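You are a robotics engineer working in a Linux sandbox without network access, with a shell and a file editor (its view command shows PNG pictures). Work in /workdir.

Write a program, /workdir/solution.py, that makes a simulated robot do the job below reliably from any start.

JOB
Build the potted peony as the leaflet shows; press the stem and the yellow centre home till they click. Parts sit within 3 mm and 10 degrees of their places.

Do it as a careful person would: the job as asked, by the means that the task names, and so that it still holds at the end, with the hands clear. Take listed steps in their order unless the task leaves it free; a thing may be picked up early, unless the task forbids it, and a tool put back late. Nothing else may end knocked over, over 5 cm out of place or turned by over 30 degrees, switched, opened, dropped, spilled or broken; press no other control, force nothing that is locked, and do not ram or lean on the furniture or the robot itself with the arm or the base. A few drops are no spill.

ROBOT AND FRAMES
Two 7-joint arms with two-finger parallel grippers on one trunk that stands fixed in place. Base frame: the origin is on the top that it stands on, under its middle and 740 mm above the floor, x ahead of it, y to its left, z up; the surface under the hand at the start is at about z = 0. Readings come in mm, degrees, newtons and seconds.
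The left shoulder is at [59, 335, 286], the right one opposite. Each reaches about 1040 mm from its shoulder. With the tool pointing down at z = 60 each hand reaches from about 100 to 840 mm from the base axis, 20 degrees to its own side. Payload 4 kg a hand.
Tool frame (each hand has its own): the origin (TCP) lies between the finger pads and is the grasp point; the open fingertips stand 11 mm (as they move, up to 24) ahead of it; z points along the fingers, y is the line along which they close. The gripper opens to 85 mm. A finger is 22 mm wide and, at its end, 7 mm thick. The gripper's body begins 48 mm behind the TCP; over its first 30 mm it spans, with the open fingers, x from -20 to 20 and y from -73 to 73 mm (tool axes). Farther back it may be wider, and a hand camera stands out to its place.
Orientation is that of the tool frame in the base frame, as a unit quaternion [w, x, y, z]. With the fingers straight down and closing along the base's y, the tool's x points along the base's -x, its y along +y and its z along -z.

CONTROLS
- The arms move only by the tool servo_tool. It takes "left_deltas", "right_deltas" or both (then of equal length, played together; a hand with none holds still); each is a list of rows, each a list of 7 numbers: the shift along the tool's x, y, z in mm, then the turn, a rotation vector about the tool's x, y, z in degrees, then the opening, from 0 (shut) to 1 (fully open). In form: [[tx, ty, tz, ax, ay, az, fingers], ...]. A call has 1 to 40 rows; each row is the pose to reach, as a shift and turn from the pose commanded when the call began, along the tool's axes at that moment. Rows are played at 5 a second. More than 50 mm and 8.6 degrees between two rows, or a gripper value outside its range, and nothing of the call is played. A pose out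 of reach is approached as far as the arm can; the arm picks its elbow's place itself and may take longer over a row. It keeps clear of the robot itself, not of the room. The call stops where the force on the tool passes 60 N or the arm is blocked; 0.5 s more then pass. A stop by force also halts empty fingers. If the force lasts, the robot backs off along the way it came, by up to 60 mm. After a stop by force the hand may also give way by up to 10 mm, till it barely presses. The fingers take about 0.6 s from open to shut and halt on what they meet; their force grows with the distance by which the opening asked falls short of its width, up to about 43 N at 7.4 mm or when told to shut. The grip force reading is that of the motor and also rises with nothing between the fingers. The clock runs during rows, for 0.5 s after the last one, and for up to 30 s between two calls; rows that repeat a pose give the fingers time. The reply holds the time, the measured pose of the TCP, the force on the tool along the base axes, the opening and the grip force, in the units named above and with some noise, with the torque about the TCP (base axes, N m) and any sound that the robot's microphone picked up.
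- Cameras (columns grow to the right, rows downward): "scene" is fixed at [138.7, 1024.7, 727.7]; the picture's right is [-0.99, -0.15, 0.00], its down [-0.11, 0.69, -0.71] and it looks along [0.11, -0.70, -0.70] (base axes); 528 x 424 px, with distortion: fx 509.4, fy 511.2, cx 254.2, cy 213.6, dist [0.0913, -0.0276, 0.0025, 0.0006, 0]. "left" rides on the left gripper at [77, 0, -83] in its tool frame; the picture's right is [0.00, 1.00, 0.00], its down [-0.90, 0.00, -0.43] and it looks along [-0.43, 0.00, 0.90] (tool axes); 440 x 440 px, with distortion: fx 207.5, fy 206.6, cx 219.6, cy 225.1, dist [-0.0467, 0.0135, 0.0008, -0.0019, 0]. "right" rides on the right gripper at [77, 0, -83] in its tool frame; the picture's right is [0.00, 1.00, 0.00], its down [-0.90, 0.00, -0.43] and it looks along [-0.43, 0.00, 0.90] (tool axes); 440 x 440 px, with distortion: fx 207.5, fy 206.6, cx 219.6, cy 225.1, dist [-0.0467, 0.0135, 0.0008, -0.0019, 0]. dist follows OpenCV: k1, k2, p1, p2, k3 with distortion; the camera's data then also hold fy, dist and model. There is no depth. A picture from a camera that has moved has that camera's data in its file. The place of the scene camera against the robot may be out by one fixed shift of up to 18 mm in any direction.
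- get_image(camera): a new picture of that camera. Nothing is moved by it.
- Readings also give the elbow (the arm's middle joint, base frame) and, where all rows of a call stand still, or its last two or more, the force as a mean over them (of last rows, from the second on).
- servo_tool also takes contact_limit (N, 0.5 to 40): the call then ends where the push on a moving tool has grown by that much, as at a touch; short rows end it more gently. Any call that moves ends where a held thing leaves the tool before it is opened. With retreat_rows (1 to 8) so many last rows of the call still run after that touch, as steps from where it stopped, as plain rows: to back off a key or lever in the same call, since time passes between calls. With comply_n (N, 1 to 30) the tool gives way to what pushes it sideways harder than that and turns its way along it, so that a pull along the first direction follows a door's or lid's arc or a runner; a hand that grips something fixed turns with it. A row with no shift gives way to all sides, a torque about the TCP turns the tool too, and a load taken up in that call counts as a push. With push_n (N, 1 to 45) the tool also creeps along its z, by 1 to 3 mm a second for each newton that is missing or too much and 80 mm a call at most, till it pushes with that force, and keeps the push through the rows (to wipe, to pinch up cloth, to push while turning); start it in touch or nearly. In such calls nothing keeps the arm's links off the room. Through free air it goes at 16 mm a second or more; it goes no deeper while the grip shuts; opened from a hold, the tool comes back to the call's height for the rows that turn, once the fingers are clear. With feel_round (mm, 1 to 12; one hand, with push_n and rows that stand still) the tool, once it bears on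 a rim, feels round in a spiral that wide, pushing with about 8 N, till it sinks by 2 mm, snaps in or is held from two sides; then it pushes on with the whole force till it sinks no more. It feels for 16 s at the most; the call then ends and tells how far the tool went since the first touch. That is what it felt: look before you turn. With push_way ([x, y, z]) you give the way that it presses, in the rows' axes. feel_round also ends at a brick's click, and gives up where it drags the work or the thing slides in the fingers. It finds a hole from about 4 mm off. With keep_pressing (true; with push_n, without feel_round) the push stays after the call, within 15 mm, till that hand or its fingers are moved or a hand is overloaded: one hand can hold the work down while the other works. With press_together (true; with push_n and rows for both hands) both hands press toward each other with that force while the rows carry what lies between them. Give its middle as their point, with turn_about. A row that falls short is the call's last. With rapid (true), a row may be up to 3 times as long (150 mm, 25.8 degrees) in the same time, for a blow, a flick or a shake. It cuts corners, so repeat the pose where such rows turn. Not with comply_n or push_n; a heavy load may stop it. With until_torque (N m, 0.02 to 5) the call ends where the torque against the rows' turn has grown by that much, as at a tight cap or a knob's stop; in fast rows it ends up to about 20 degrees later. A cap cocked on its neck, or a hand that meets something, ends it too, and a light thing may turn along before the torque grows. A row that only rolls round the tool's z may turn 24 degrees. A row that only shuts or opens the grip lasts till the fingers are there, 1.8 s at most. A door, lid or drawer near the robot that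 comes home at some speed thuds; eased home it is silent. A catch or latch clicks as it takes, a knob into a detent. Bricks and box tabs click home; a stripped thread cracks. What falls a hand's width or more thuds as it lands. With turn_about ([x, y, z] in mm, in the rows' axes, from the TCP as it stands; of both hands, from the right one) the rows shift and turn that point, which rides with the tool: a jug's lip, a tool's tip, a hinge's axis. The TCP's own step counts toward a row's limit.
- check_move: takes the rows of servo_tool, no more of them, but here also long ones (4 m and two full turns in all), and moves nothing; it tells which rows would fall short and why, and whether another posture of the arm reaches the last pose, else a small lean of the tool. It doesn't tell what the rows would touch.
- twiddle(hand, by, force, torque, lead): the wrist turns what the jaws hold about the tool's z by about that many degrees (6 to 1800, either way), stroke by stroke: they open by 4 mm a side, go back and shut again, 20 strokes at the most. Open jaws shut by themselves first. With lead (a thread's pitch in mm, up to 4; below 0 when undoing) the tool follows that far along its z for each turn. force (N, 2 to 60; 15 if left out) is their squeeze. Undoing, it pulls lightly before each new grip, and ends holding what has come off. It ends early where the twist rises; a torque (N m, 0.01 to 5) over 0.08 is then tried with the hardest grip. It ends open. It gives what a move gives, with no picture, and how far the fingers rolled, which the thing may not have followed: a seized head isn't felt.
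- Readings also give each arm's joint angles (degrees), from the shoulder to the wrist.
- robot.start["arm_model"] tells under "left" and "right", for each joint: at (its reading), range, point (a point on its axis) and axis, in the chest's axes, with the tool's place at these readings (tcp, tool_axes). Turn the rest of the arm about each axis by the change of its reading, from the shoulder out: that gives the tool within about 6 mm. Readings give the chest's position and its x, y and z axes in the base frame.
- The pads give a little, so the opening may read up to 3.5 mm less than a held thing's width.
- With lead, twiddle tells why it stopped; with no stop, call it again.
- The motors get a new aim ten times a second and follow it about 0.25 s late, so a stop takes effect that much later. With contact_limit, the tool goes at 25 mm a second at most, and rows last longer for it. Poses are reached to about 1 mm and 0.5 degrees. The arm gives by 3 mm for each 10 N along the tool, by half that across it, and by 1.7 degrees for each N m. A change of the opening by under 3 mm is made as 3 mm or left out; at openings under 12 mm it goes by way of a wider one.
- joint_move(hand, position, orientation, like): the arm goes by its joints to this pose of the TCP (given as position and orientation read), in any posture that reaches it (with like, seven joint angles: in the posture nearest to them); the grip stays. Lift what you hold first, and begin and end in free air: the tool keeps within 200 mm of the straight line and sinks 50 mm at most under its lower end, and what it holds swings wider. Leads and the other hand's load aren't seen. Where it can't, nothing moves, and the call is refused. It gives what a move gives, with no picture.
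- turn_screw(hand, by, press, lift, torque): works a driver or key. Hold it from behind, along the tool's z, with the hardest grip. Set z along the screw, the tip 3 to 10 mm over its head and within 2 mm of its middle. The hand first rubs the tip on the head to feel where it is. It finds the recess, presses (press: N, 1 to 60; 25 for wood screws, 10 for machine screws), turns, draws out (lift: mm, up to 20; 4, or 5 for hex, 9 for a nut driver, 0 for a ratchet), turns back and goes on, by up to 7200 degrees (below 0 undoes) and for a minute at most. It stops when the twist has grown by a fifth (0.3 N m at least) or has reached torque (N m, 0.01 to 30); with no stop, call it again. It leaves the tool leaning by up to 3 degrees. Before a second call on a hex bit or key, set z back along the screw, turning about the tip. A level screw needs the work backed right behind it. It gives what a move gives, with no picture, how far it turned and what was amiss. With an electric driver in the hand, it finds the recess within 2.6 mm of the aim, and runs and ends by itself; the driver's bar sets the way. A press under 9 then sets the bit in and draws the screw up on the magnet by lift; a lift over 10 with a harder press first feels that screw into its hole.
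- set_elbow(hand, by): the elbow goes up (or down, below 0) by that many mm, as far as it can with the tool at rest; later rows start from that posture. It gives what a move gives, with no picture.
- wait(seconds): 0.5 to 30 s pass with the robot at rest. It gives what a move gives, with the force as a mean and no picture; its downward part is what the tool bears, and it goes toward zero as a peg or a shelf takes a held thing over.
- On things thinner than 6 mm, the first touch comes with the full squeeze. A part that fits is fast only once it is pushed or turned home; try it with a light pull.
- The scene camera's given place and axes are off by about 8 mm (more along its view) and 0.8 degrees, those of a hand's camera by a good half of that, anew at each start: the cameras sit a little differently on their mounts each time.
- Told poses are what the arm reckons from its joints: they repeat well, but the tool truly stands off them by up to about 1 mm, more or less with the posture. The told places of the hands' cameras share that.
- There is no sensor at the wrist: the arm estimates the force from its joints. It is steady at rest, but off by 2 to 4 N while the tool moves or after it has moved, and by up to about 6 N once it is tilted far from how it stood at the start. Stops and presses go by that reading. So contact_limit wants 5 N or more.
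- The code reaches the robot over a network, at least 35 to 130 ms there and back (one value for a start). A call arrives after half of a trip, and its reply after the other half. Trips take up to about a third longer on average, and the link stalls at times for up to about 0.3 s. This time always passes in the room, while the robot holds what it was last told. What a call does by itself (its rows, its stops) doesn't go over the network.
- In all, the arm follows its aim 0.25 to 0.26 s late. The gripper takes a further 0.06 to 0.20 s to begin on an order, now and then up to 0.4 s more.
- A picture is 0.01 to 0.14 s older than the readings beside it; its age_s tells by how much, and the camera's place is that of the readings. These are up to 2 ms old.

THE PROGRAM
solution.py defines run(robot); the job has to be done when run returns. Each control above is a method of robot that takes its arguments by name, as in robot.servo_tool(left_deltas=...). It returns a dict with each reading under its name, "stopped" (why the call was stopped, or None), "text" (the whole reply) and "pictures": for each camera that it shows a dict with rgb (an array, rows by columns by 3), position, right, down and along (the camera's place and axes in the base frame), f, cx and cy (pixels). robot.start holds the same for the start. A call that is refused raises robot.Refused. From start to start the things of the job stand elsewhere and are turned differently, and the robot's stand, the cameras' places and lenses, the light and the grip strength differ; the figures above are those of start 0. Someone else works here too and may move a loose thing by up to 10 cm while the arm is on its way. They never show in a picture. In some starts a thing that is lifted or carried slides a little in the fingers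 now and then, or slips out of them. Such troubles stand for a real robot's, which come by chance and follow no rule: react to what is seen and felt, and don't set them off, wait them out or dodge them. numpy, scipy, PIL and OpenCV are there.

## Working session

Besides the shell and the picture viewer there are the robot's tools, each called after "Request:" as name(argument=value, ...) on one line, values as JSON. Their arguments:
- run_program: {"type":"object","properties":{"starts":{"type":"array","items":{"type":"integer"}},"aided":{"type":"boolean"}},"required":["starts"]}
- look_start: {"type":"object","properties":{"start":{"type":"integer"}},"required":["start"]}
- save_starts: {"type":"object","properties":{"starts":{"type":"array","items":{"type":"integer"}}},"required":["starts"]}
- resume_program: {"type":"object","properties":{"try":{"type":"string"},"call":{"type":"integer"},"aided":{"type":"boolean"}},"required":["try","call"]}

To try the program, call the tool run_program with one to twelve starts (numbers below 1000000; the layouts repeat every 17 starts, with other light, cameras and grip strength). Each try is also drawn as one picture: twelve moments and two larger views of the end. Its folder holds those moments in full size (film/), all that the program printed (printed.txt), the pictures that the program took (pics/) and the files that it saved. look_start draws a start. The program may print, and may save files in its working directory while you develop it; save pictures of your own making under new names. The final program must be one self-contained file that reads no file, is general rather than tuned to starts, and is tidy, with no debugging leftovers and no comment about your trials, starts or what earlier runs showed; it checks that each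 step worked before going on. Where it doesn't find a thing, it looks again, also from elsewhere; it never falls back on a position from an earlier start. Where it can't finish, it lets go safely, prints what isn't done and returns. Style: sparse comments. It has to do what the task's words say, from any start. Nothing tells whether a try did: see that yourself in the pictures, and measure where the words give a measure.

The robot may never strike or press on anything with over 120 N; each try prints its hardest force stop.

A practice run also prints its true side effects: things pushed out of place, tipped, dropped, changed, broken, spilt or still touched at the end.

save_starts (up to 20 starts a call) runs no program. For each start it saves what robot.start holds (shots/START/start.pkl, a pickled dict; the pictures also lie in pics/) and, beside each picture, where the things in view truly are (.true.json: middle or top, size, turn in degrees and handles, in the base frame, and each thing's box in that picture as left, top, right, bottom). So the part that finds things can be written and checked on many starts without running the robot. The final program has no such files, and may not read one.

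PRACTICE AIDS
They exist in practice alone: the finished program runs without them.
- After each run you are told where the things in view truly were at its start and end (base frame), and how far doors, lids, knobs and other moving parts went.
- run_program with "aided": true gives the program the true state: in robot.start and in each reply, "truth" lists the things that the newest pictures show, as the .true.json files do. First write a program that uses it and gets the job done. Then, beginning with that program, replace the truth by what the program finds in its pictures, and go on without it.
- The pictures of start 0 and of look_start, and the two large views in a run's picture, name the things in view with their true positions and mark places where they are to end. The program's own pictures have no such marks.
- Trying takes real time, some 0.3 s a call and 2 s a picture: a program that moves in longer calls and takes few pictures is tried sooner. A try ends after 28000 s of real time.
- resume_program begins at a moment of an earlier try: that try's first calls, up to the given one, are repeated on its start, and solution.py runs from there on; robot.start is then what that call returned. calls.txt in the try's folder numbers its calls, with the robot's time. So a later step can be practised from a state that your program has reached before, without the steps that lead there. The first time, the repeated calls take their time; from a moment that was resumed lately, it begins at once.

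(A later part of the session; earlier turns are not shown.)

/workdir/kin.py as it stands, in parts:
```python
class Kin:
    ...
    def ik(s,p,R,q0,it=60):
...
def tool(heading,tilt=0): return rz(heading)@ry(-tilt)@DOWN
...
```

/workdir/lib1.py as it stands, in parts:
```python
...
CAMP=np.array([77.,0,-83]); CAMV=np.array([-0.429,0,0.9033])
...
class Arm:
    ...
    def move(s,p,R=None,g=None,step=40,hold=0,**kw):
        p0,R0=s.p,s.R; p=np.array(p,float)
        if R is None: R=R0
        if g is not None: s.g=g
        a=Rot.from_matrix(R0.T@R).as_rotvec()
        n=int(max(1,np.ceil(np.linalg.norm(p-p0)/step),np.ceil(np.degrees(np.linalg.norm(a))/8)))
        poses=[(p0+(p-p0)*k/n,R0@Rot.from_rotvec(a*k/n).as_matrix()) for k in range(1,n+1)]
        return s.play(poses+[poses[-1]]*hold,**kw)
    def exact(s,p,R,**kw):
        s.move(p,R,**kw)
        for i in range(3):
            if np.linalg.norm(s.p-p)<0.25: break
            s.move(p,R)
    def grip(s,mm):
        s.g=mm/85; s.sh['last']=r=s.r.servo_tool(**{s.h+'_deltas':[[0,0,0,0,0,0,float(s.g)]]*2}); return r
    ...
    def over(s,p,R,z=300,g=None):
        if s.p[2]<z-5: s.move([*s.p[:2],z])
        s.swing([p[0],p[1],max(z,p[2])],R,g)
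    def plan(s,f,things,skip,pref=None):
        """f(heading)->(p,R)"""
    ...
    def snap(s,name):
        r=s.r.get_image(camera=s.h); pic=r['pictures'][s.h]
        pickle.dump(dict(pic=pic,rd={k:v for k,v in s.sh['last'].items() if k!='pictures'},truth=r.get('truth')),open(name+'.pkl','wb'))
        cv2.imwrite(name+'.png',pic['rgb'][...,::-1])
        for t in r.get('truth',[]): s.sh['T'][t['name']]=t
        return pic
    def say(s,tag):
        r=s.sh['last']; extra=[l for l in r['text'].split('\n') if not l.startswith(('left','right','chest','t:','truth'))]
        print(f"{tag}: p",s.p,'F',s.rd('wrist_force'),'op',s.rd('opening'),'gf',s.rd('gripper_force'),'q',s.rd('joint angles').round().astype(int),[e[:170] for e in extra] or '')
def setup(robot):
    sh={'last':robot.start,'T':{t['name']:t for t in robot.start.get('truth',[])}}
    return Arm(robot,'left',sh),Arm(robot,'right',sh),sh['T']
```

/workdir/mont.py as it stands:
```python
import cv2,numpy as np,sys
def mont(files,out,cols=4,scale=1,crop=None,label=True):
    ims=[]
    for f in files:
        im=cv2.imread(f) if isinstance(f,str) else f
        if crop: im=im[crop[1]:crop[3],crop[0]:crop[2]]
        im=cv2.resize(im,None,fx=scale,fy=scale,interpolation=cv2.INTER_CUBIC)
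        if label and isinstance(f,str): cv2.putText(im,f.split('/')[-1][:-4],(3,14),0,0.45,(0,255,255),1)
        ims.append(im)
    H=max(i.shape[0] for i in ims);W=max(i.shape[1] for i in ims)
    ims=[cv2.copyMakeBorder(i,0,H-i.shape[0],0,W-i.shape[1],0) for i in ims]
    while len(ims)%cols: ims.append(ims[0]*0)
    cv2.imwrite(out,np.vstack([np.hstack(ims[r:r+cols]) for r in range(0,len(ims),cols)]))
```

```bash
cd /workdir; python3 -c "
from mont import *
d='runs/007_start9/'
mont([d+n+'.png' for n in ['stem_above','stem_grip','stem_over','stem_done','stem_over_side','stem_in_side','stem_in_side2','stem_in_side3']],'v/a.png',4,1)
a=cv2.imread(d+'stem_over_side.png')[180:290,165:275];b=cv2.imread(d+'stem_in_side3.png')[180:290,165:275];c=cv2.imread(d+'stem_over.png')[140:320,130:310]
mont([cv2.resize(x,(550,550),interpolation=cv2.INTER_CUBIC) for x in (a,b,c)],'v/b.png',3)
"
```

```text
(no output)
```

View /workdir/v/a.png

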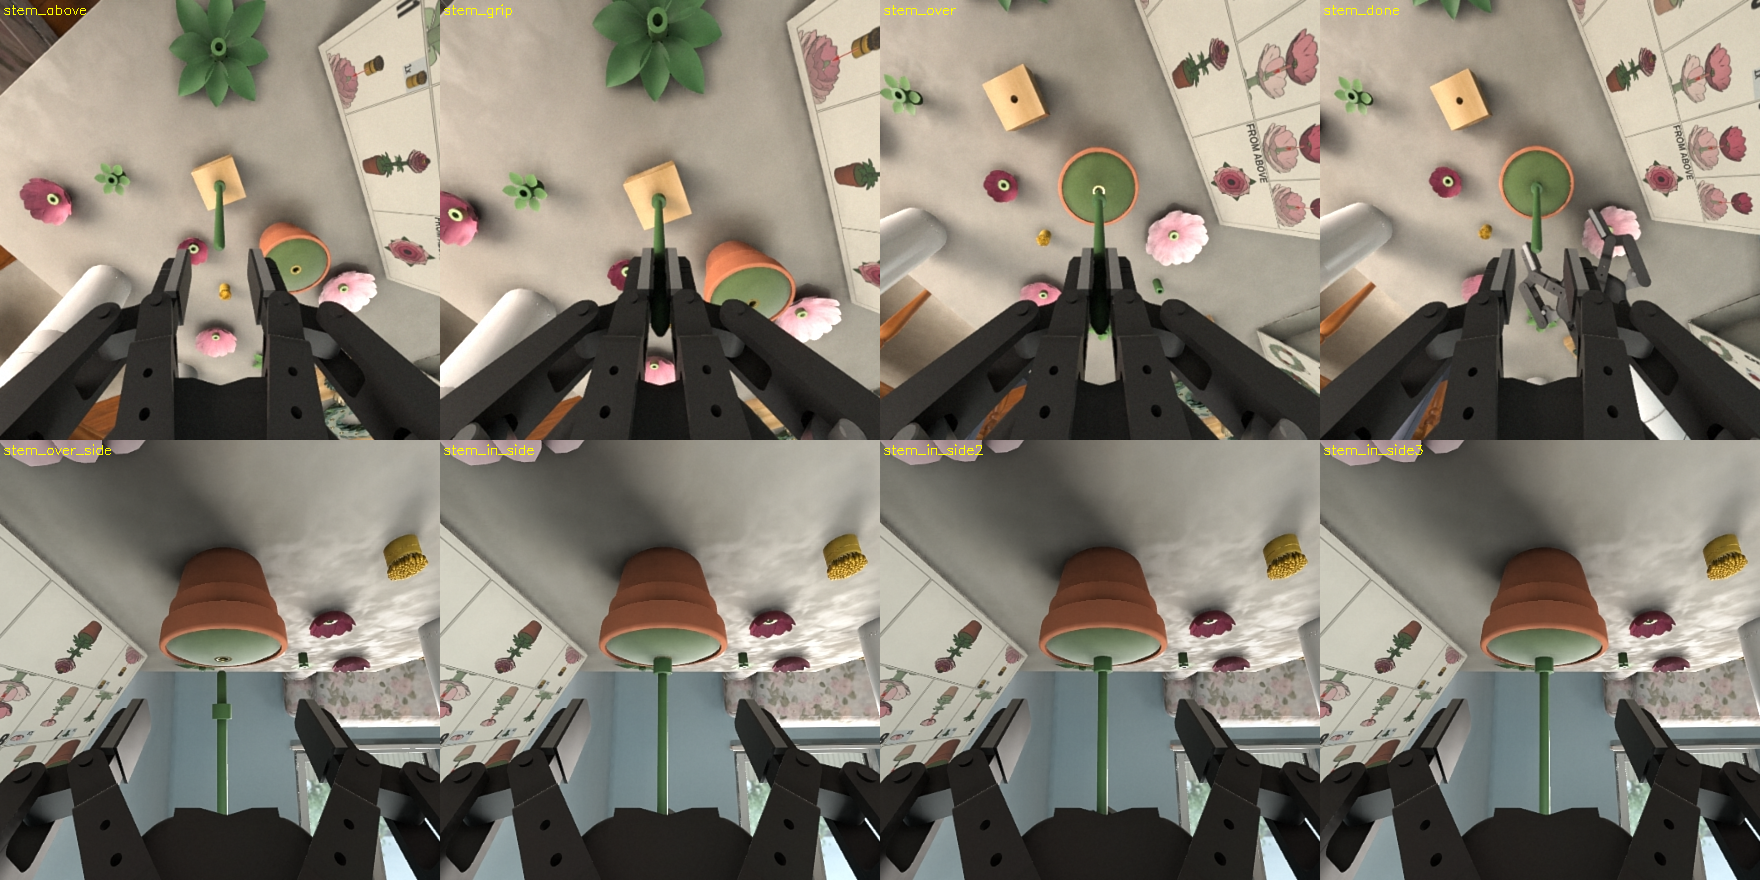

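View /workdir/v/b.png

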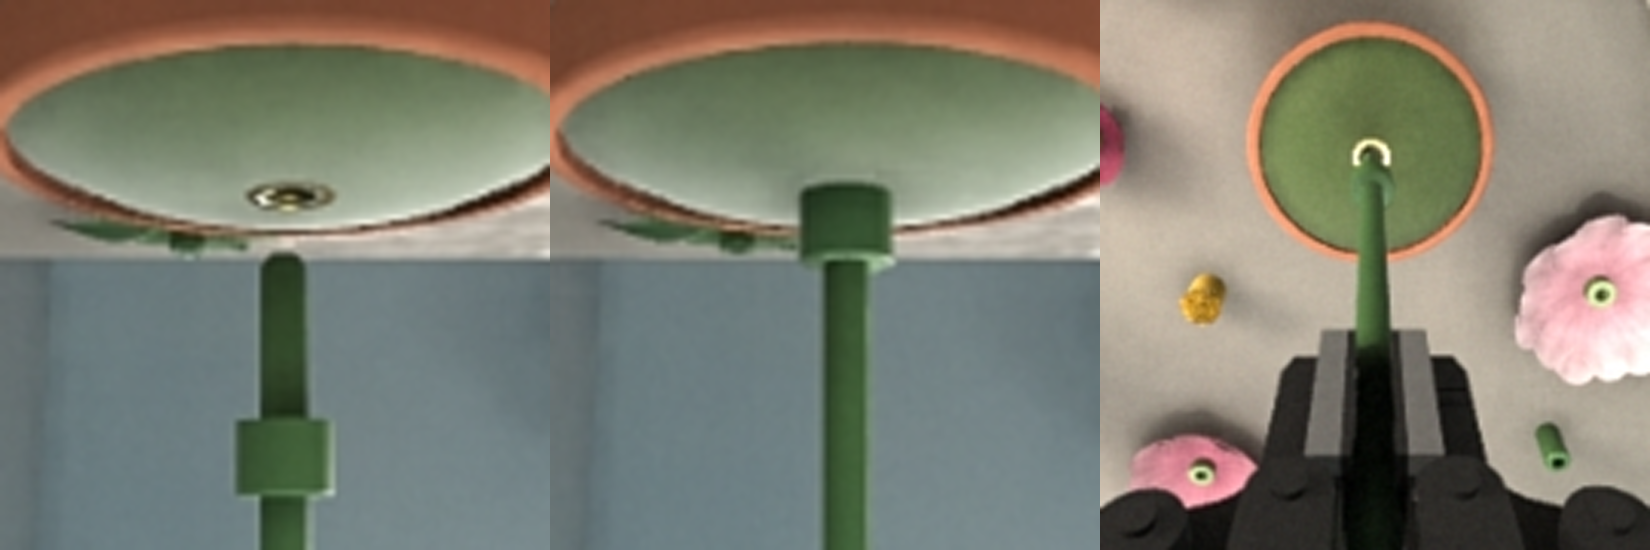

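```bash
cd /workdir; tail -2 runs/007_start9/calls.txt; cat > e5.py <<'E'
def grasp_pose(c,head,tilt,zc,a):
    R=tool(head,tilt); fw=np.array([np.cos(np.radians(head)),np.sin(np.radians(head)),0])
    corner=np.array([c[0],c[1],zc])-a*fw
    return corner-R@np.array([11,0,23.4]),R
def run(robot):
    L,Rr,T=setup(robot)
    C=lambda n: np.array(T[n]['centre'],float)
    pot=np.array([396.5,245.7,0]); tip=249.5
    cam=np.array([pot[0],pot[1]-200,275.]); R2=tool(90,55)
    Rr.move(cam-R2@CAMP,R2); Rr.say('right')
    seat=94
    for n,H,zc,a in [('large leaf ring',22,12,3),('green stem sleeve',30,14,6),('small leaf ring',22,12,3),('green calyx',30,24.5,2),('large petal ring',10,4.5,2),('medium petal ring',10,4.5,2),('small petal ring',10,4.5,2),('tiny petal ring',10,4.5,2)]:
        c=C(n); tag=n.replace(' ','_')
        f=lambda h: grasp_pose(c,h,30,zc,a)
        h=L.plan(f,list(T.values()),[n],pref=-90)
        if h is None: print('no way',n); continue
        p,R=f(h)
        L.over(p,R,320,g=25/85); L.exact(p+[0,0,30],R); L.snap(tag+'_0')
        L.move(p,R,step=4,contact_limit=6); L.say(n+' down %s'%(p,)); L.grip(0); L.say('grip'); L.snap(tag+'_1')
        off=L.R.T@(np.array([c[0],c[1],0])-L.p)
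        L.move(p+[0,0,40],R,step=15); 
        R=tool(0,30); p=np.array([pot[0],pot[1],tip+5])-R@off
        R=tool(-10,30); p=np.array([pot[0],pot[1],tip+5])-R@off
        L.over(p,R,320); L.exact(p,R); L.snap(tag+'_2'); Rr.snap(tag+'_3'); t=T[n]; print('   held',t['centre'],t['tilt'],t['foot_top_z'])
        L.move(p-[0,0,20],R,step=3,contact_limit=6); L.say('threaded'); Rr.snap(tag+'_4')
        if L.p[2]<p[2]-12:
            L.move(p-[0,0,tip+5-seat+3],R,step=5,contact_limit=6); L.say('seated'); print('   foot at',(L.p+L.R@off))
        L.grip(25); L.move(L.p+[0,0,20]); L.move(L.p-L.R[:,2]*50); Rr.snap(tag+'_5');t=T[n]; print('   left',t['centre'],t['tilt'],t['foot_top_z'])
        seat+=H
E
cat lib1.py kin.py e5.py > solution.py
```

```text
39 43.5 s get_image
40 43.5 s get_image
```

Request:
resume_program(try="007_start9", call=38, aided=true)

```text
start 9: the program ran to its end; ended at 318 s after 218 calls; force stops 0; side effects: none; picture: runs/008_start9/film.png
truly, at the start (base frame, mm): mossy clay pot middle [397.0, 246.0, 41.0], turned 46.0 degrees; large leaf ring middle [440.0, 536.0, 11.0], turned -169.0 degrees; green stem sleeve middle [391.0, -7.0, 15.0], turned -95.0 degrees; small leaf ring middle [230.0, -65.0, 11.0], turned 110.0 degrees; green calyx middle [229.0, 481.0, 15.0], turned -37.0 degrees; large petal ring middle [463.0, 81.0, 13.0], turned -84.0 degrees; medium petal ring middle [168.0, 90.0, 14.0], turned -127.0 degrees; small petal ring middle [114.0, 508.0, 14.0], turned -112.0 degrees; tiny petal ring middle [257.0, 315.0, 12.0], turned -74.0 degrees; flower stem middle [358.0, 397.0, 104.0], turned -99.0 degrees; yellow flower centre middle [257.0, 203.0, 13.0], turned 39.0 degrees; teal succulent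 middle [350.0, -197.0, 25.0], turned -16.0 degrees; red berry cluster middle [428.0, -197.0, 26.0], turned 58.0 degrees; teal succulent middle [272.0, -197.0, 25.0], turned -90.0 degrees; peony leaflet middle [644.0, 270.0, 133.0], turned -90.0 degrees; drilled board middle [350.0, -235.0, 9.0], turned -90.0 degrees
truly, at the end (base frame, mm): mossy clay pot middle [396.0, 245.0, 41.0], turned 46.0 degrees; large leaf ring middle [397.0, 246.0, 105.0], turned 179.0 degrees; green stem sleeve middle [391.0, -7.0, 15.0], turned -95.0 degrees; small leaf ring middle [394.0, 243.0, 127.0], turned -138.0 degrees; large petal ring middle [395.0, 244.0, 181.0], turned -123.0 degrees; medium petal ring middle [397.0, 245.0, 192.0], turned 42.0 degrees; small petal ring middle [397.0, 246.0, 202.0], turned -33.0 degrees; tiny petal ring middle [256.0, 315.0, 12.0], turned -73.0 degrees; flower stem middle [396.0, 245.0, 152.0], turned -96.0 degrees; yellow flower centre middle [257.0, 203.0, 13.0], turned 39.0 degrees; red berry cluster middle [428.0, -197.0, 26.0], turned 58.0 degrees; teal succulent middle [350.0, -197.0, 25.0], turned -16.0 degrees; drilled board middle [350.0, -235.0, 9.0], turned -90.0 degrees; teal succulent middle [272.0, -197.0, 25.0], turned -90.0 degrees; cream rose middle [350.0, -273.0, 26.0], turned 21.0 degrees; pine cone middle [272.0, -273.0, 30.0], turned -53.0 degrees
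he force on the tool changed by as much as was asked; the commanded pose now lies on the row's line, as far along as the tool got"]
grip: p [171.9  90.4  32.4] F [1.4 2.4 0.5] op 17.9 gf 40.7 q [ 33  42 -11 125 -23  38 -24] ['stops so far: 4']
   held [398.0, 245.0, 269.0] 2 [253.0, 285.0]
threaded: p [392.4 246.2 266.3] F [-0.7  3.2 -0.6] op 17.6 gf 40.8 q [ 47 -13  24 133  22  31 151] ['stops so far: 4']
seated: p [392.5 246.4 237.6] F [-0.2  1.9 -0.3] op 17.6 gf 40.7 q [ 46  -9  25 137  24  23 150] ['stops so far: 4']
   foot at [396.3 245.8 205.2]
   left [397.0, 245.0, 192.0] 0 [178.0, 206.0]
small petal ring down [114.4 512.2  30.3]: p [114.4 511.9  32.7] F [-1.4  1.9 -0.4] op 25.6 gf 0.1 q [-52  46  38 127 -32  52  32] ['stops so far: 4', "stopped in row 8 (left hand): the force on the tool changed by as much as was asked; the commanded pose now lies on the row's line, as far along as the tool got"]
grip: p [114.4 512.   32.9] F [-0.4  1.6 -1.1] op 17.2 gf 41.6 q [-52  46  38 127 -32  52  32] ['stops so far: 4']
   held [397.0, 247.0, 269.0] 0 [255.0, 283.0]
threaded: p [392.7 246.5 267.2] F [ 0.4  1.8 -2. ] op 16.8 gf 40.9 q [ 41 -12  20 133  19  30 156] ['stops so far: 4']
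seated: p [392.9 245.9 248.8] F [ 0.4  2.1 -1.6] op 16.8 gf 40.9 q [ 40 -10  20 135  20  26 154] ['stops so far: 4']
   foot at [396.7 245.1 215.9]
   left [396.0, 245.0, 202.0] 0 [188.0, 216.0]
tiny petal ring down [257.3 319.2  30.3]: p [257.  318.8  40.1] F [-0.4  2.1 -3. ] op 25.6 gf 0.2 q [-24  37  14 144 -58  37  10] ['stops so far: 4', "stopped in row 7 (left hand): the force on the tool changed by as much as was asked; the commanded pose now lies on the row's line, as far along as the tool got"]
grip: p [256.9 318.8  40.1] F [-0.5  2.1 -3. ] op 0.0 gf 32.9 q [-24  37  14 144 -58  37  10] ['stops so far: 4']
   held [256.0, 315.0, 12.0] 0 [0.0, 24.0]
threaded: p [392.6 245.9 275.5] F [1.9 1.7 0.4] op 0.0 gf 30.9 q [ 45 -13  22 131  21  33 153] ['stops so far: 4', "stopped in row 7 (left hand): the force on the tool changed by as much as was asked; the commanded pose now lies on the row's line, as far along as the tool got"]
seated: p [392.5 245.9 275.4] F [-1.3  2.2  0.4] op 0.0 gf 30.7 q [ 45 -13  22 131  21  33 153] ['stops so far: 4', "stopped in row 3 (left hand): the force on the tool changed by as much as was asked; the commanded pose now lies on the row's line, as far along as the tool got"]
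   foot at [396.4 245.7 235.3]
   left [256.0, 315.0, 12.0] 0 [0.0, 24.0]
```

```bash
cd /workdir; sed -e "s/\['stops so far: [0-9]*'\]//; s/'stops so far: [0-9]*', //; s/(left hand): the force.*/TOUCH/" runs/008_start9/printed.txt | head -46; python3 -c "
from mont import *
import os
d='runs/008_start9/'
N=['large_leaf_ring','small_leaf_ring','green_calyx','large_petal_ring','small_petal_ring','tiny_petal_ring']
ims=[]
for k in range(1,6):
  for n in N:
    im=cv2.rotate(cv2.imread(d+n+'_%d.png'%k),cv2.ROTATE_180)
    ims.append(im[110:310,120:320] if k<3 else im[90:290,120:320])
mont(ims,'v/a.png',6,1.5)
"
```

```text
right: p [396.7 157.3 290.8] F [ 1.4 -1.1 -0.1] op 85.2 gf 0.2 q [ 51  24  22 107 -84  52 -64] 
large leaf ring down [440.1 541.2  37.8]: p [439.5 541.   38.1] F [ 0.3  2.5 -1.1] op 24.8 gf 0.1 q [-66  60 -41  88  12  61 -60] 
grip: p [439.4 540.9  38. ] F [-0.1  2.6 -0.6] op 17.6 gf 40.4 q [-66  60 -41  88  12  61 -60] 
   held [396.0, 244.0, 265.0] 0 [254.0, 277.0]
threaded: p [390.9 246.8 272.4] F [-0.8  4.6 -1.6] op 17.6 gf 40.5 q [ -57   44 -123  130   66   73  100] 
seated: p [392.8 245.8 154.6] F [-2.   3.5 -0.7] op 17.6 gf 40.3 q [-45  33 -86 145  93  43  78] 
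   foot at [397.6 245.5 116.6]
   left [396.0, 245.0, 105.0] 0 [94.0, 116.0]
green stem sleeve down [385.1 -12.7  39.8]: p [388.3  -8.4  71.8] F [ 1.2  4.3 -1.1] op 25.2 gf 0.0 q [ -89  -55 -128   95  -14   48   91] ["stopped in row 3 TOUCH
grip: p [388.4  -8.3  71.8] F [ 1.6  4.  -1.7] op 0.0 gf 30.9 q [ -89  -55 -128   95  -14   48   91] 
   held [391.0, -7.0, 15.0] 0 [0.0, 30.0]
threaded: p [393.3 246.7 305.5] F [-1.   2.  -0.3] op 0.0 gf 30.8 q [ -75   32 -126  125   54   60  117] 
seated: p [393.  246.8 275.5] F [ 0.5  2.8 -1.2] op 0.0 gf 30.7 q [ -73   31 -121  130   58   54  113] ["stopped in row 8 TOUCH
   foot at [396.2 246.2 203.7]
   left [391.0, -7.0, 15.0] 0 [0.0, 30.0]
small leaf ring down [232.4 -60.4  37.8]: p [233.1 -60.1  37.3] F [ 0.7  2.1 -1.8] op 24.8 gf 0.0 q [-101  -53 -126  124  -89   69  -28] 
grip: p [232.9 -60.4  37.2] F [-0.9  3.1 -0.7] op 17.9 gf 40.3 q [-101  -53 -126  124  -89   69  -28] 
   held [396.0, 243.0, 265.0] 0 [254.0, 277.0]
threaded: p [392.2 246.5 286.1] F [-1.1  3.2 -0.1] op 17.9 gf 41.1 q [-100   19 -130  128   37   40  138] ["stopped in row 4 TOUCH
   left [393.0, 242.0, 127.0] 0 [116.0, 138.0]
green calyx down [232.5 483.2  50.3]: p [232.6 483.8  52.2] F [-0.9  4.9  0.5] op 24.8 gf 0.8 q [-175  -70 -101  117  -47   81   69] 
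grip: p [232.5 484.2  52.3] F [0.4 2.6 5.1] op 16.8 gf 38.2 q [-175  -70 -101  117  -47   81   69] 
   held [396.0, 245.0, 270.0] 1 [255.0, 286.0]
threaded: p [391.7 246.3 287.1] F [-0.5  0.8 -1.1] op 16.8 gf 38.1 q [ 23 -13   5 130   9  34 165] 
seated: p [391.6 246.  216.9] F [ 0.4  2.5 -1.5] op 16.8 gf 38.2 q [ 21  -5   4 140  14  16 161] 
   foot at [396.3 245.8 164.6]
   left [396.0, 245.0, 153.0] 0 [138.0, 168.0]
large petal ring down [459.3  79.   30.3]: p [460.2  79.6  31.2] F [-0.5  3.3  3.5] op 25.6 gf 0.0 q [ 52  44   1 113  62  33  44] 
grip: p [459.5  79.4  30.4] F [-0.6  3.3  2.8] op 16.4 gf 36.5 q [ 52  44   1 113  63  33  44] 
   held [398.0, 245.0, 268.0] 1 [254.0, 282.0]
threaded: p [392.1 245.9 264.1] F [ 0.   3.3 -1.4] op 16.4 gf 36.8 q [ 38 -12  17 133  18  29 156] 
seated: p [392.7 246.8 225.6] F [-0.1  0.8 -0.8] op 16.4 gf 36.5 q [ 37  -7  18 139  20  19 154] 
   foot at [396.2 245.9 195.2]
   left [395.0, 244.0, 181.0] 0 [168.0, 194.0]
medium petal ring down [172.2  90.2  30.3]: p [171.9  90.4  32.3] F [0.9 2.1 1.9] op 25.6 gf 0.0 q [ 33  42 -11 125 -23  38 -24] ["stopped in row 8 TOUCH
grip: p [171.9  90.4  32.4] F [1.4 2.4 0.5] op 17.9 gf 40.7 q [ 33  42 -11 125 -23  38 -24] 
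   held [398.0, 245.0, 269.0] 2 [253.0, 285.0]
threaded: p [392.4 246.2 266.3] F [-0.7  3.2 -0.6] op 17.6 gf 40.8 q [ 47 -13  24 133  22  31 151] 
seated: p [392.5 246.4 237.6] F [-0.2  1.9 -0.3] op 17.6 gf 40.7 q [ 46  -9  25 137  24  23 150] 
   foot at [396.3 245.8 205.2]
   left [397.0, 245.0, 192.0] 0 [178.0, 206.0]
small petal ring down [114.4 512.2  30.3]: p [114.4 511.9  32.7] F [-1.4  1.9 -0.4] op 25.6 gf 0.1 q [-52  46  38 127 -32  52  32] ["stopped in row 8 TOUCH
grip: p [114.4 512.   32.9] F [-0.4  1.6 -1.1] op 17.2 gf 41.6 q [-52  46  38 127 -32  52  32] 
   held [397.0, 247.0, 269.0] 0 [255.0, 283.0]
threaded: p [392.7 246.5 267.2] F [ 0.4  1.8 -2. ] op 16.8 gf 40.9 q [ 41 -12  20 133  19  30 156] 
seated: p [392.9 245.9 248.8] F [ 0.4  2.1 -1.6] op 16.8 gf 40.9 q [ 40 -10  20 135  20  26 154] 
```

View /workdir/v/a.png

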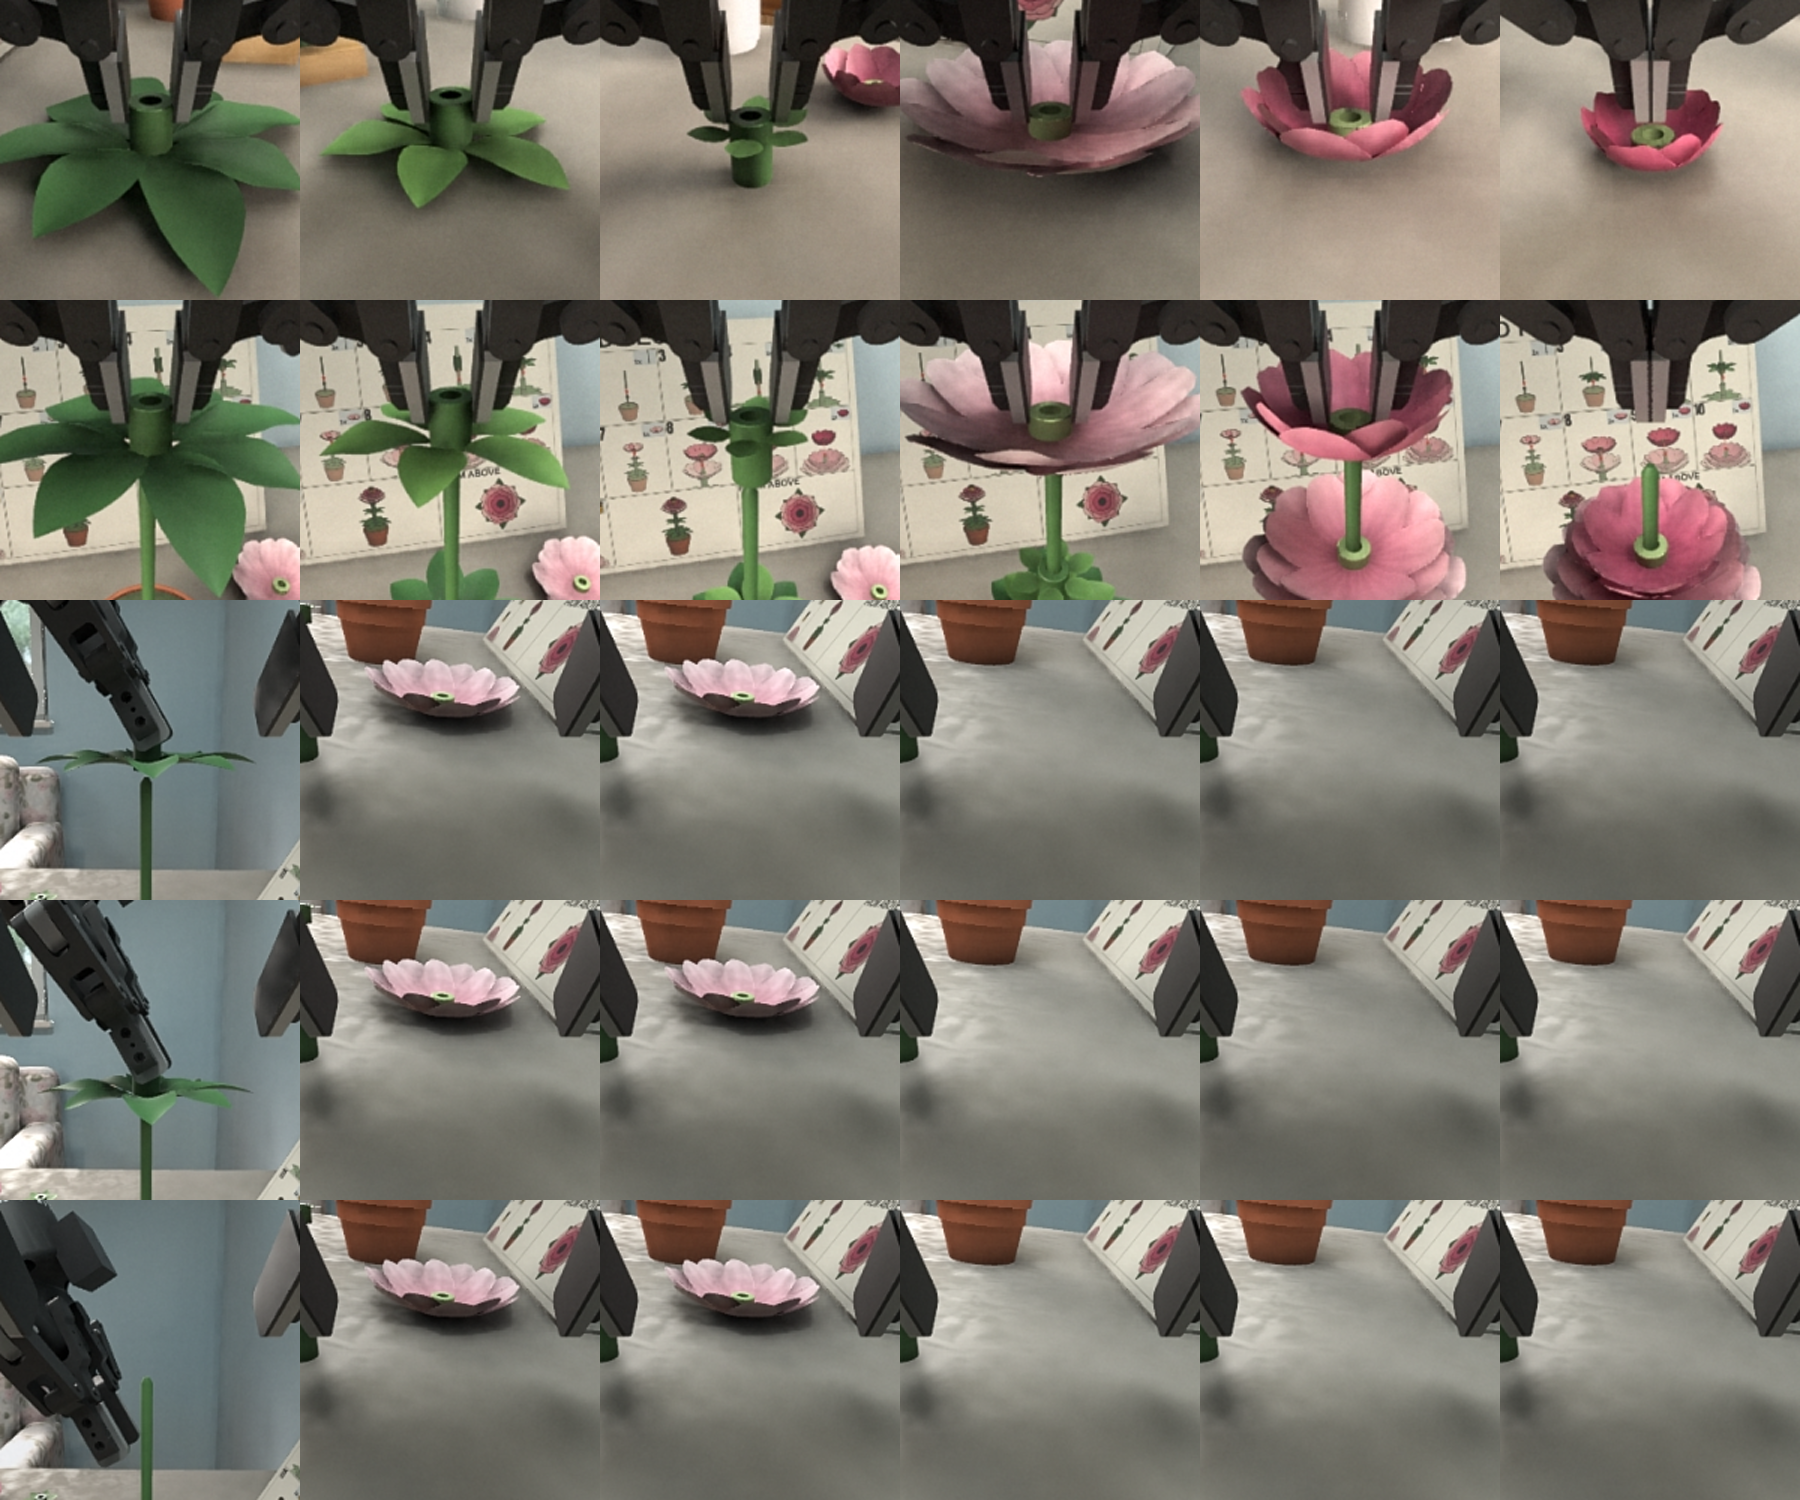

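```bash
cd /workdir; mkdir -p src; cat > src/a_base.py <<'E'
"""Builds the potted peony with the left arm and its hand camera."""
import cv2
import numpy as np
from scipy import ndimage
from scipy.optimize import least_squares
from scipy.spatial.transform import Rotation

UP = np.array([0., 0., 1.])
CAMERA_AT = np.array([77., 0., -83.])
CAMERA_PITCH = 25.4


def turn(axis, degrees):
    c, s = np.cos(np.radians(degrees)), np.sin(np.radians(degrees))
    if axis == 'z':
        return np.array([[c, -s, 0], [s, c, 0], [0, 0, 1]])
    return np.array([[c, 0, s], [0, 1, 0], [-s, 0, c]])


def tool(heading, tilt=0.):
    """Fingers down, their tips swung toward the heading by tilt; the camera trails."""
    return turn('z', heading) @ turn('y', 180 - tilt)


def level(heading):
    return turn('z', heading)[:, 0]


def bearing(v):
    return np.degrees(np.arctan2(v[1], v[0]))


def wrap(angle, middle=0.):
    return (angle - middle + 180) % 360 - 180 + middle


def at(xy, z):
    return np.array([xy[0], xy[1], z], float)


def apart(a, b):
    return float(np.hypot(a[0] - b[0], a[1] - b[1]))


def finger_tip(opening):
    """How far the fingertips stand ahead of the TCP."""
    return float(np.interp(opening, [0, 17, 35, 55, 70, 85], [23.8, 23.5, 22.3, 19.5, 16., 11.]))


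class Trouble(Exception):
    """A step did not work; it may be tried again."""

E
cat > src/b_arm.py <<'E'

def hand_spheres(opening):
    """The hand without its fingertips, as rows of x, y, z and radius in the tool frame."""
    half = opening / 2
    rows = [[0, 0, -100, 42], [0, 0, -140, 45], [0, 0, -190, 48], [0, 0, -250, 48], [0, 0, -310, 52],
            [83, 0, -95, 21], [58, 0, -112, 14], [-46, 0, -108, 24], [60, 28, -148, 22], [60, -28, -148, 22]]
    for side in (-1, 1):
        rows += [[0, side * (half + 6), -5, 13], [0, side * (half * .8 + 22), -32, 18],
                 [0, side * (half * .3 + 42), -62, 20], [0, side * 18, -65, 22]]
    return np.array(rows, float)


class Arm:
    """Motion of one arm. Obstacles are upright cylinders: rows of x, y, radius and top."""

    def __init__(self, robot, hand):
        self.robot, self.hand, self.reply = robot, hand, robot.start
        model = robot.start['arm_model'][hand]
        points = np.array(model['point']) + robot.start['chest position']
        self.shoulder = np.array([points[0, 0], points[0, 1], points[1, 2]])
        tcp = np.array(model['tcp']) + robot.start['chest position']
        self.links = [np.linalg.norm(a - b) for a, b in
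                      ((points[1], points[3]), (points[3], points[5]), (points[5], tcp))]
        self.limits = np.array(model['range'], float)
        self.asked = 85.
        self.heard = ''

    def read(self, name):
        return np.array(self.reply[f'{self.hand}_{name}'], float)

    @property
    def p(self):
        return self.read('position')

    @property
    def R(self):
        return Rotation.from_quat(np.roll(self.read('orientation'), -1)).as_matrix()

    @property
    def opening(self):
        return float(self.read('opening'))

    def note(self, reply):
        self.reply = reply
        self.heard += ' '.join(line for line in reply['text'].split('\n') if line.startswith('heard'))
        return reply['stopped']

    def rows(self, rows, **options):
        rows = [[*map(float, row), self.asked / 85] for row in rows]
        return self.note(self.robot.servo_tool(**{self.hand + '_deltas': rows}, **options))

    def play(self, poses, **options):
        """Goes through poses given in the base frame; returns why it stopped, if it did."""
        while poses:
            p0, R0 = self.p, self.R
            rows = []
            for p, R in poses[:40]:
                swing = Rotation.from_matrix(R0.T @ R).as_rotvec(degrees=True)
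                if rows and np.linalg.norm(swing) > 120:
                    break
                rows.append([*R0.T @ (p - p0), *swing])
            poses = poses[len(rows):]
            stopped = self.rows(rows, **options)
            if stopped:
                return stopped
            if poses and np.linalg.norm(poses[0][0] - self.p) > 48:
                return 'fell short'
        return None

    def move(self, p, R=None, step=35., **options):
        p0, R0 = self.p, self.R
        swing = Rotation.from_matrix(R0.T @ (R0 if R is None else R)).as_rotvec()
        n = int(np.ceil(max(1, np.linalg.norm(p - p0) / step, np.degrees(np.linalg.norm(swing)) / 7.5)))
        return self.play([(p0 + (p - p0) * k / n, R0 @ Rotation.from_rotvec(swing * k / n).as_matrix())
                          for k in range(1, n + 1)], **options)

    def settle(self, p, R, within=.3):
        for _ in range(4):
            off = np.degrees(Rotation.from_matrix(self.R.T @ R).magnitude())
            if np.linalg.norm(self.p - p) < within and off < .3:
                return
            self.move(p, R)
        if np.linalg.norm(self.p - p) > 3:
            raise Trouble('the arm falls short')

    def grip(self, opening):
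        self.asked = float(np.clip(opening, 0, 85))
        self.rows([[0] * 6] * 2)

    def posture(self, p, R):
        """Joint angles with the elbow upright, and how many degrees they keep from their limits."""
        upper, fore, hand = self.links
        wrist = p - hand * R[:, 2] - self.shoulder
        span = np.linalg.norm(wrist)
        cosine = (span ** 2 - upper ** 2 - fore ** 2) / (2 * upper * fore)
        if abs(cosine) > 1:
            return None, -90.
        bend = np.arccos(cosine)
        lean = np.arccos(wrist[2] / span) - np.arctan2(fore * np.sin(bend), upper + fore * np.cos(bend))
        M = (turn('z', bearing(wrist)) @ turn('y', np.degrees(lean + bend))).T @ R
        q = np.degrees([0, lean, 0, bend, -np.arctan2(M[1, 2], M[0, 2]), np.arccos(np.clip(M[2, 2], -1, 1)),
                        -np.arctan2(M[2, 1], -M[2, 0])])
        q[0], q[6] = -bearing(wrist), wrap(q[6] + 180)
        room = np.minimum(q - self.limits[:, 0], self.limits[:, 1] - q)
        room[3] = min(2.5 * (self.limits[3, 1] - q[3]), q[3] - 20)
        room[5] = min(room[5], 2 * q[5] - 10)
        room[[0, 4, 6]] -= 15
        return q, float(room.min())

    def polar(self, p, R):
        azimuth = bearing(p - self.shoulder)
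        heading = bearing(R[:, 1]) - 90
        return np.array([apart(p, self.shoulder), azimuth, p[2], wrap(heading - azimuth, -180),
                         np.degrees(np.arctan2(-R[2, 0], -R[2, 2]))])

    def pose(self, polar):
        radius, azimuth, z, heading, tilt = polar
        return at(self.shoulder + radius * level(azimuth), z), tool(azimuth + heading, tilt)

    def body(self, p, R, load=None):
        spheres = hand_spheres(self.asked)
        tips = [[0, side * (self.asked / 2 + 4), finger_tip(self.asked) - 9, 14] for side in (-1, 1)]
        spheres = np.vstack([spheres, tips] + ([] if load is None else [load]))
        return spheres[:, :3] @ R.T + p, spheres[:, 3]

    def lift_needed(self, p, R, obstacles, load, margin=18.):
        centres, radii = self.body(p, R, load)
        gaps = np.hypot(centres[:, None, 0] - obstacles[:, 0], centres[:, None, 1] - obstacles[:, 1]) - obstacles[:, 2]
        reach = radii[:, None] + margin
        need = obstacles[:, 3] + np.sqrt(np.maximum(reach ** 2 - np.maximum(gaps, 0) ** 2, 0)) - centres[:, None, 2]
        lift = max(np.where(gaps < reach, need, -1e3).max(), (radii + 25 - centres[:, 2]).max())
        wrist = p - self.links[2] * R[:, 2] - self.shoulder
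        return max(lift, np.sqrt(max(262 ** 2 - wrist[0] ** 2 - wrist[1] ** 2, 0)) - wrist[2]
                   if np.hypot(*wrist[:2]) < 262 else -1e3)

    def travel(self, p, R, obstacles, load=None, step=40.):
        """Swings round the shoulder to a pose, rising over whatever is in the way."""
        a, b = self.polar(self.p, self.R), self.polar(p, R)
        d = b - a
        n = int(np.ceil(max(1, np.hypot(d[0], np.radians(d[1]) * max(a[0], b[0])) / (step / 2),
                            np.hypot(d[1] + d[3], d[4]) / 4)))
        path = a + d * np.linspace(0, 1, n + 1)[:, None]
        floor = np.array([c[2] + self.lift_needed(*self.pose(c), obstacles, load) for c in path])
        floor[0], floor[-1] = a[2], b[2]
        floor = np.maximum(floor, min(a[2], b[2]))
        path[:, 2] = np.minimum(np.maximum.accumulate(floor), np.maximum.accumulate(floor[::-1])[::-1])
        corners = [a]
        for c, e in zip(path, path[1:]):
            z = max(c[2], e[2])
            corners += [np.r_[c[:2], z, c[3:]], np.r_[e[:2], z, e[3:]]]
        corners = np.array(corners + [b])
        e = np.diff(corners, axis=0)
        lengths = np.maximum(np.sqrt(e[:, 0] ** 2 + (np.radians(e[:, 1]) * corners[1:, 0]) ** 2 + e[:, 2] ** 2) / step,
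                             np.hypot(e[:, 1] + e[:, 3], e[:, 4]) / 7.5)
        run = np.r_[0, np.cumsum(lengths + 1e-9)]
        marks = np.linspace(0, run[-1], int(np.ceil(run[-1])) + 1)[1:]
        stopped = self.play([self.pose([np.interp(m, run, column) for column in corners.T]) for m in marks])
        if stopped:
            raise Trouble('stopped on the way: ' + stopped)

    def right_elbow(self):
        """Undoes the elbow's drift; the empty hand has to be in free air."""
        p, R = self.p, self.R
        q, room = self.posture(p, R)
        if room > 0 and abs(self.read('joint angles')[2]) > 20:
            try:
                self.note(self.robot.joint_move(hand=self.hand, position=p.tolist(), like=q.tolist(),
                                                orientation=self.read('orientation').tolist()))
            except self.robot.Refused:
                pass

    def clearance(self, p, R, obstacles, opening):
        spheres = hand_spheres(opening)
        centres = spheres[:, :3] @ R.T + p
        gaps = np.hypot(centres[:, None, 0] - obstacles[:, 0], centres[:, None, 1] - obstacles[:, 1]) - obstacles[:, 2]
        over = centres[:, None, 2] - obstacles[:, 3]
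        distance = np.where((gaps < 0) & (over < 0), np.maximum(gaps, over),
                            np.hypot(np.maximum(gaps, 0), np.maximum(over, 0)))
        return float((distance - spheres[:, 3:]).min())

E
cat > t.py <<'E'
exec(open('src/a_base.py').read());exec(open('src/b_arm.py').read())
import pickle
tl=tool
exec(open('lib0.py').read());exec(open('kin.py').read())
st=pickle.load(open('shots/0/start.pkl','rb'))
K=Kin(st['arm_model']['left'],np.array(st['chest position']))
class Rb: start=st
A=Arm(Rb,'left'); print(A.links,A.shoulder)
np.set_printoptions(precision=0,suppress=True)
print(np.abs(tl(33,20)-tool(33,20)).max())
for r,z,h,t in [(120,20,-180,30),(200,20,-135,30),(300,270,-90,30),(400,20,-280,30),(400,200,-60,0)]:
    p=np.array([60+r*.8,330+r*.6,z]); R=tool(h+36.9,t)
    print(K.ik(p,R,[-37,30,0,100,0,50,-180-h]),A.posture(p,R), A.polar(p,R))
E
python3 t.py
```

```text
[np.float64(420.7747734833922), np.float64(314.45872543149443), np.float64(309.50003231017604)] [ 60.  329.9 285.8]
2.220446049250313e-16
(array([-37.,  41.,  -0., 139.,   0.,  30.,  -0.]), np.float64(5.705234535590601e-13)) (array([-37.,  41.,   0., 139.,  -0.,  30.,   0.]), 14.429918073336125) [ 120.   37.   20. -180.   30.]
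(array([-57.,  42.,  -0., 129., -20.,  38.,  -6.]), np.float64(2.423391284224322e-13)) (array([-56.,  42.,   0., 129.,  21.,  38.,   6.]), 38.85200518962293) [ 200.   37.   20. -135.   30.]
(array([-64.,   9.,  -0., 112., -27.,  75., -52.]), np.float64(3.349013195984397e-13)) (array([-64.,   9.,   0., 112.,  27.,  75.,  52.]), 41.63749911979701) [300.  37. 270. -90.  30.]
(array([-15.,  45.,   0., 115.,  51.,  39.,  32.]), np.float64(7.224230752709623e-13)) (array([-15.,  45.,   0., 115., -51.,  39., -32.]), 67.61379756078394) [ 400.   37.   20. -280.   30.]
(array([ -37.,   19.,   -0.,  104.,    0.,   56., -120.]), np.float64(3.600127290492005e-13)) (array([-37.,  19.,   0., 104.,  -0.,  56., 120.]), 39.981355082978325) [400.  37. 200. -60.  -0.]
```

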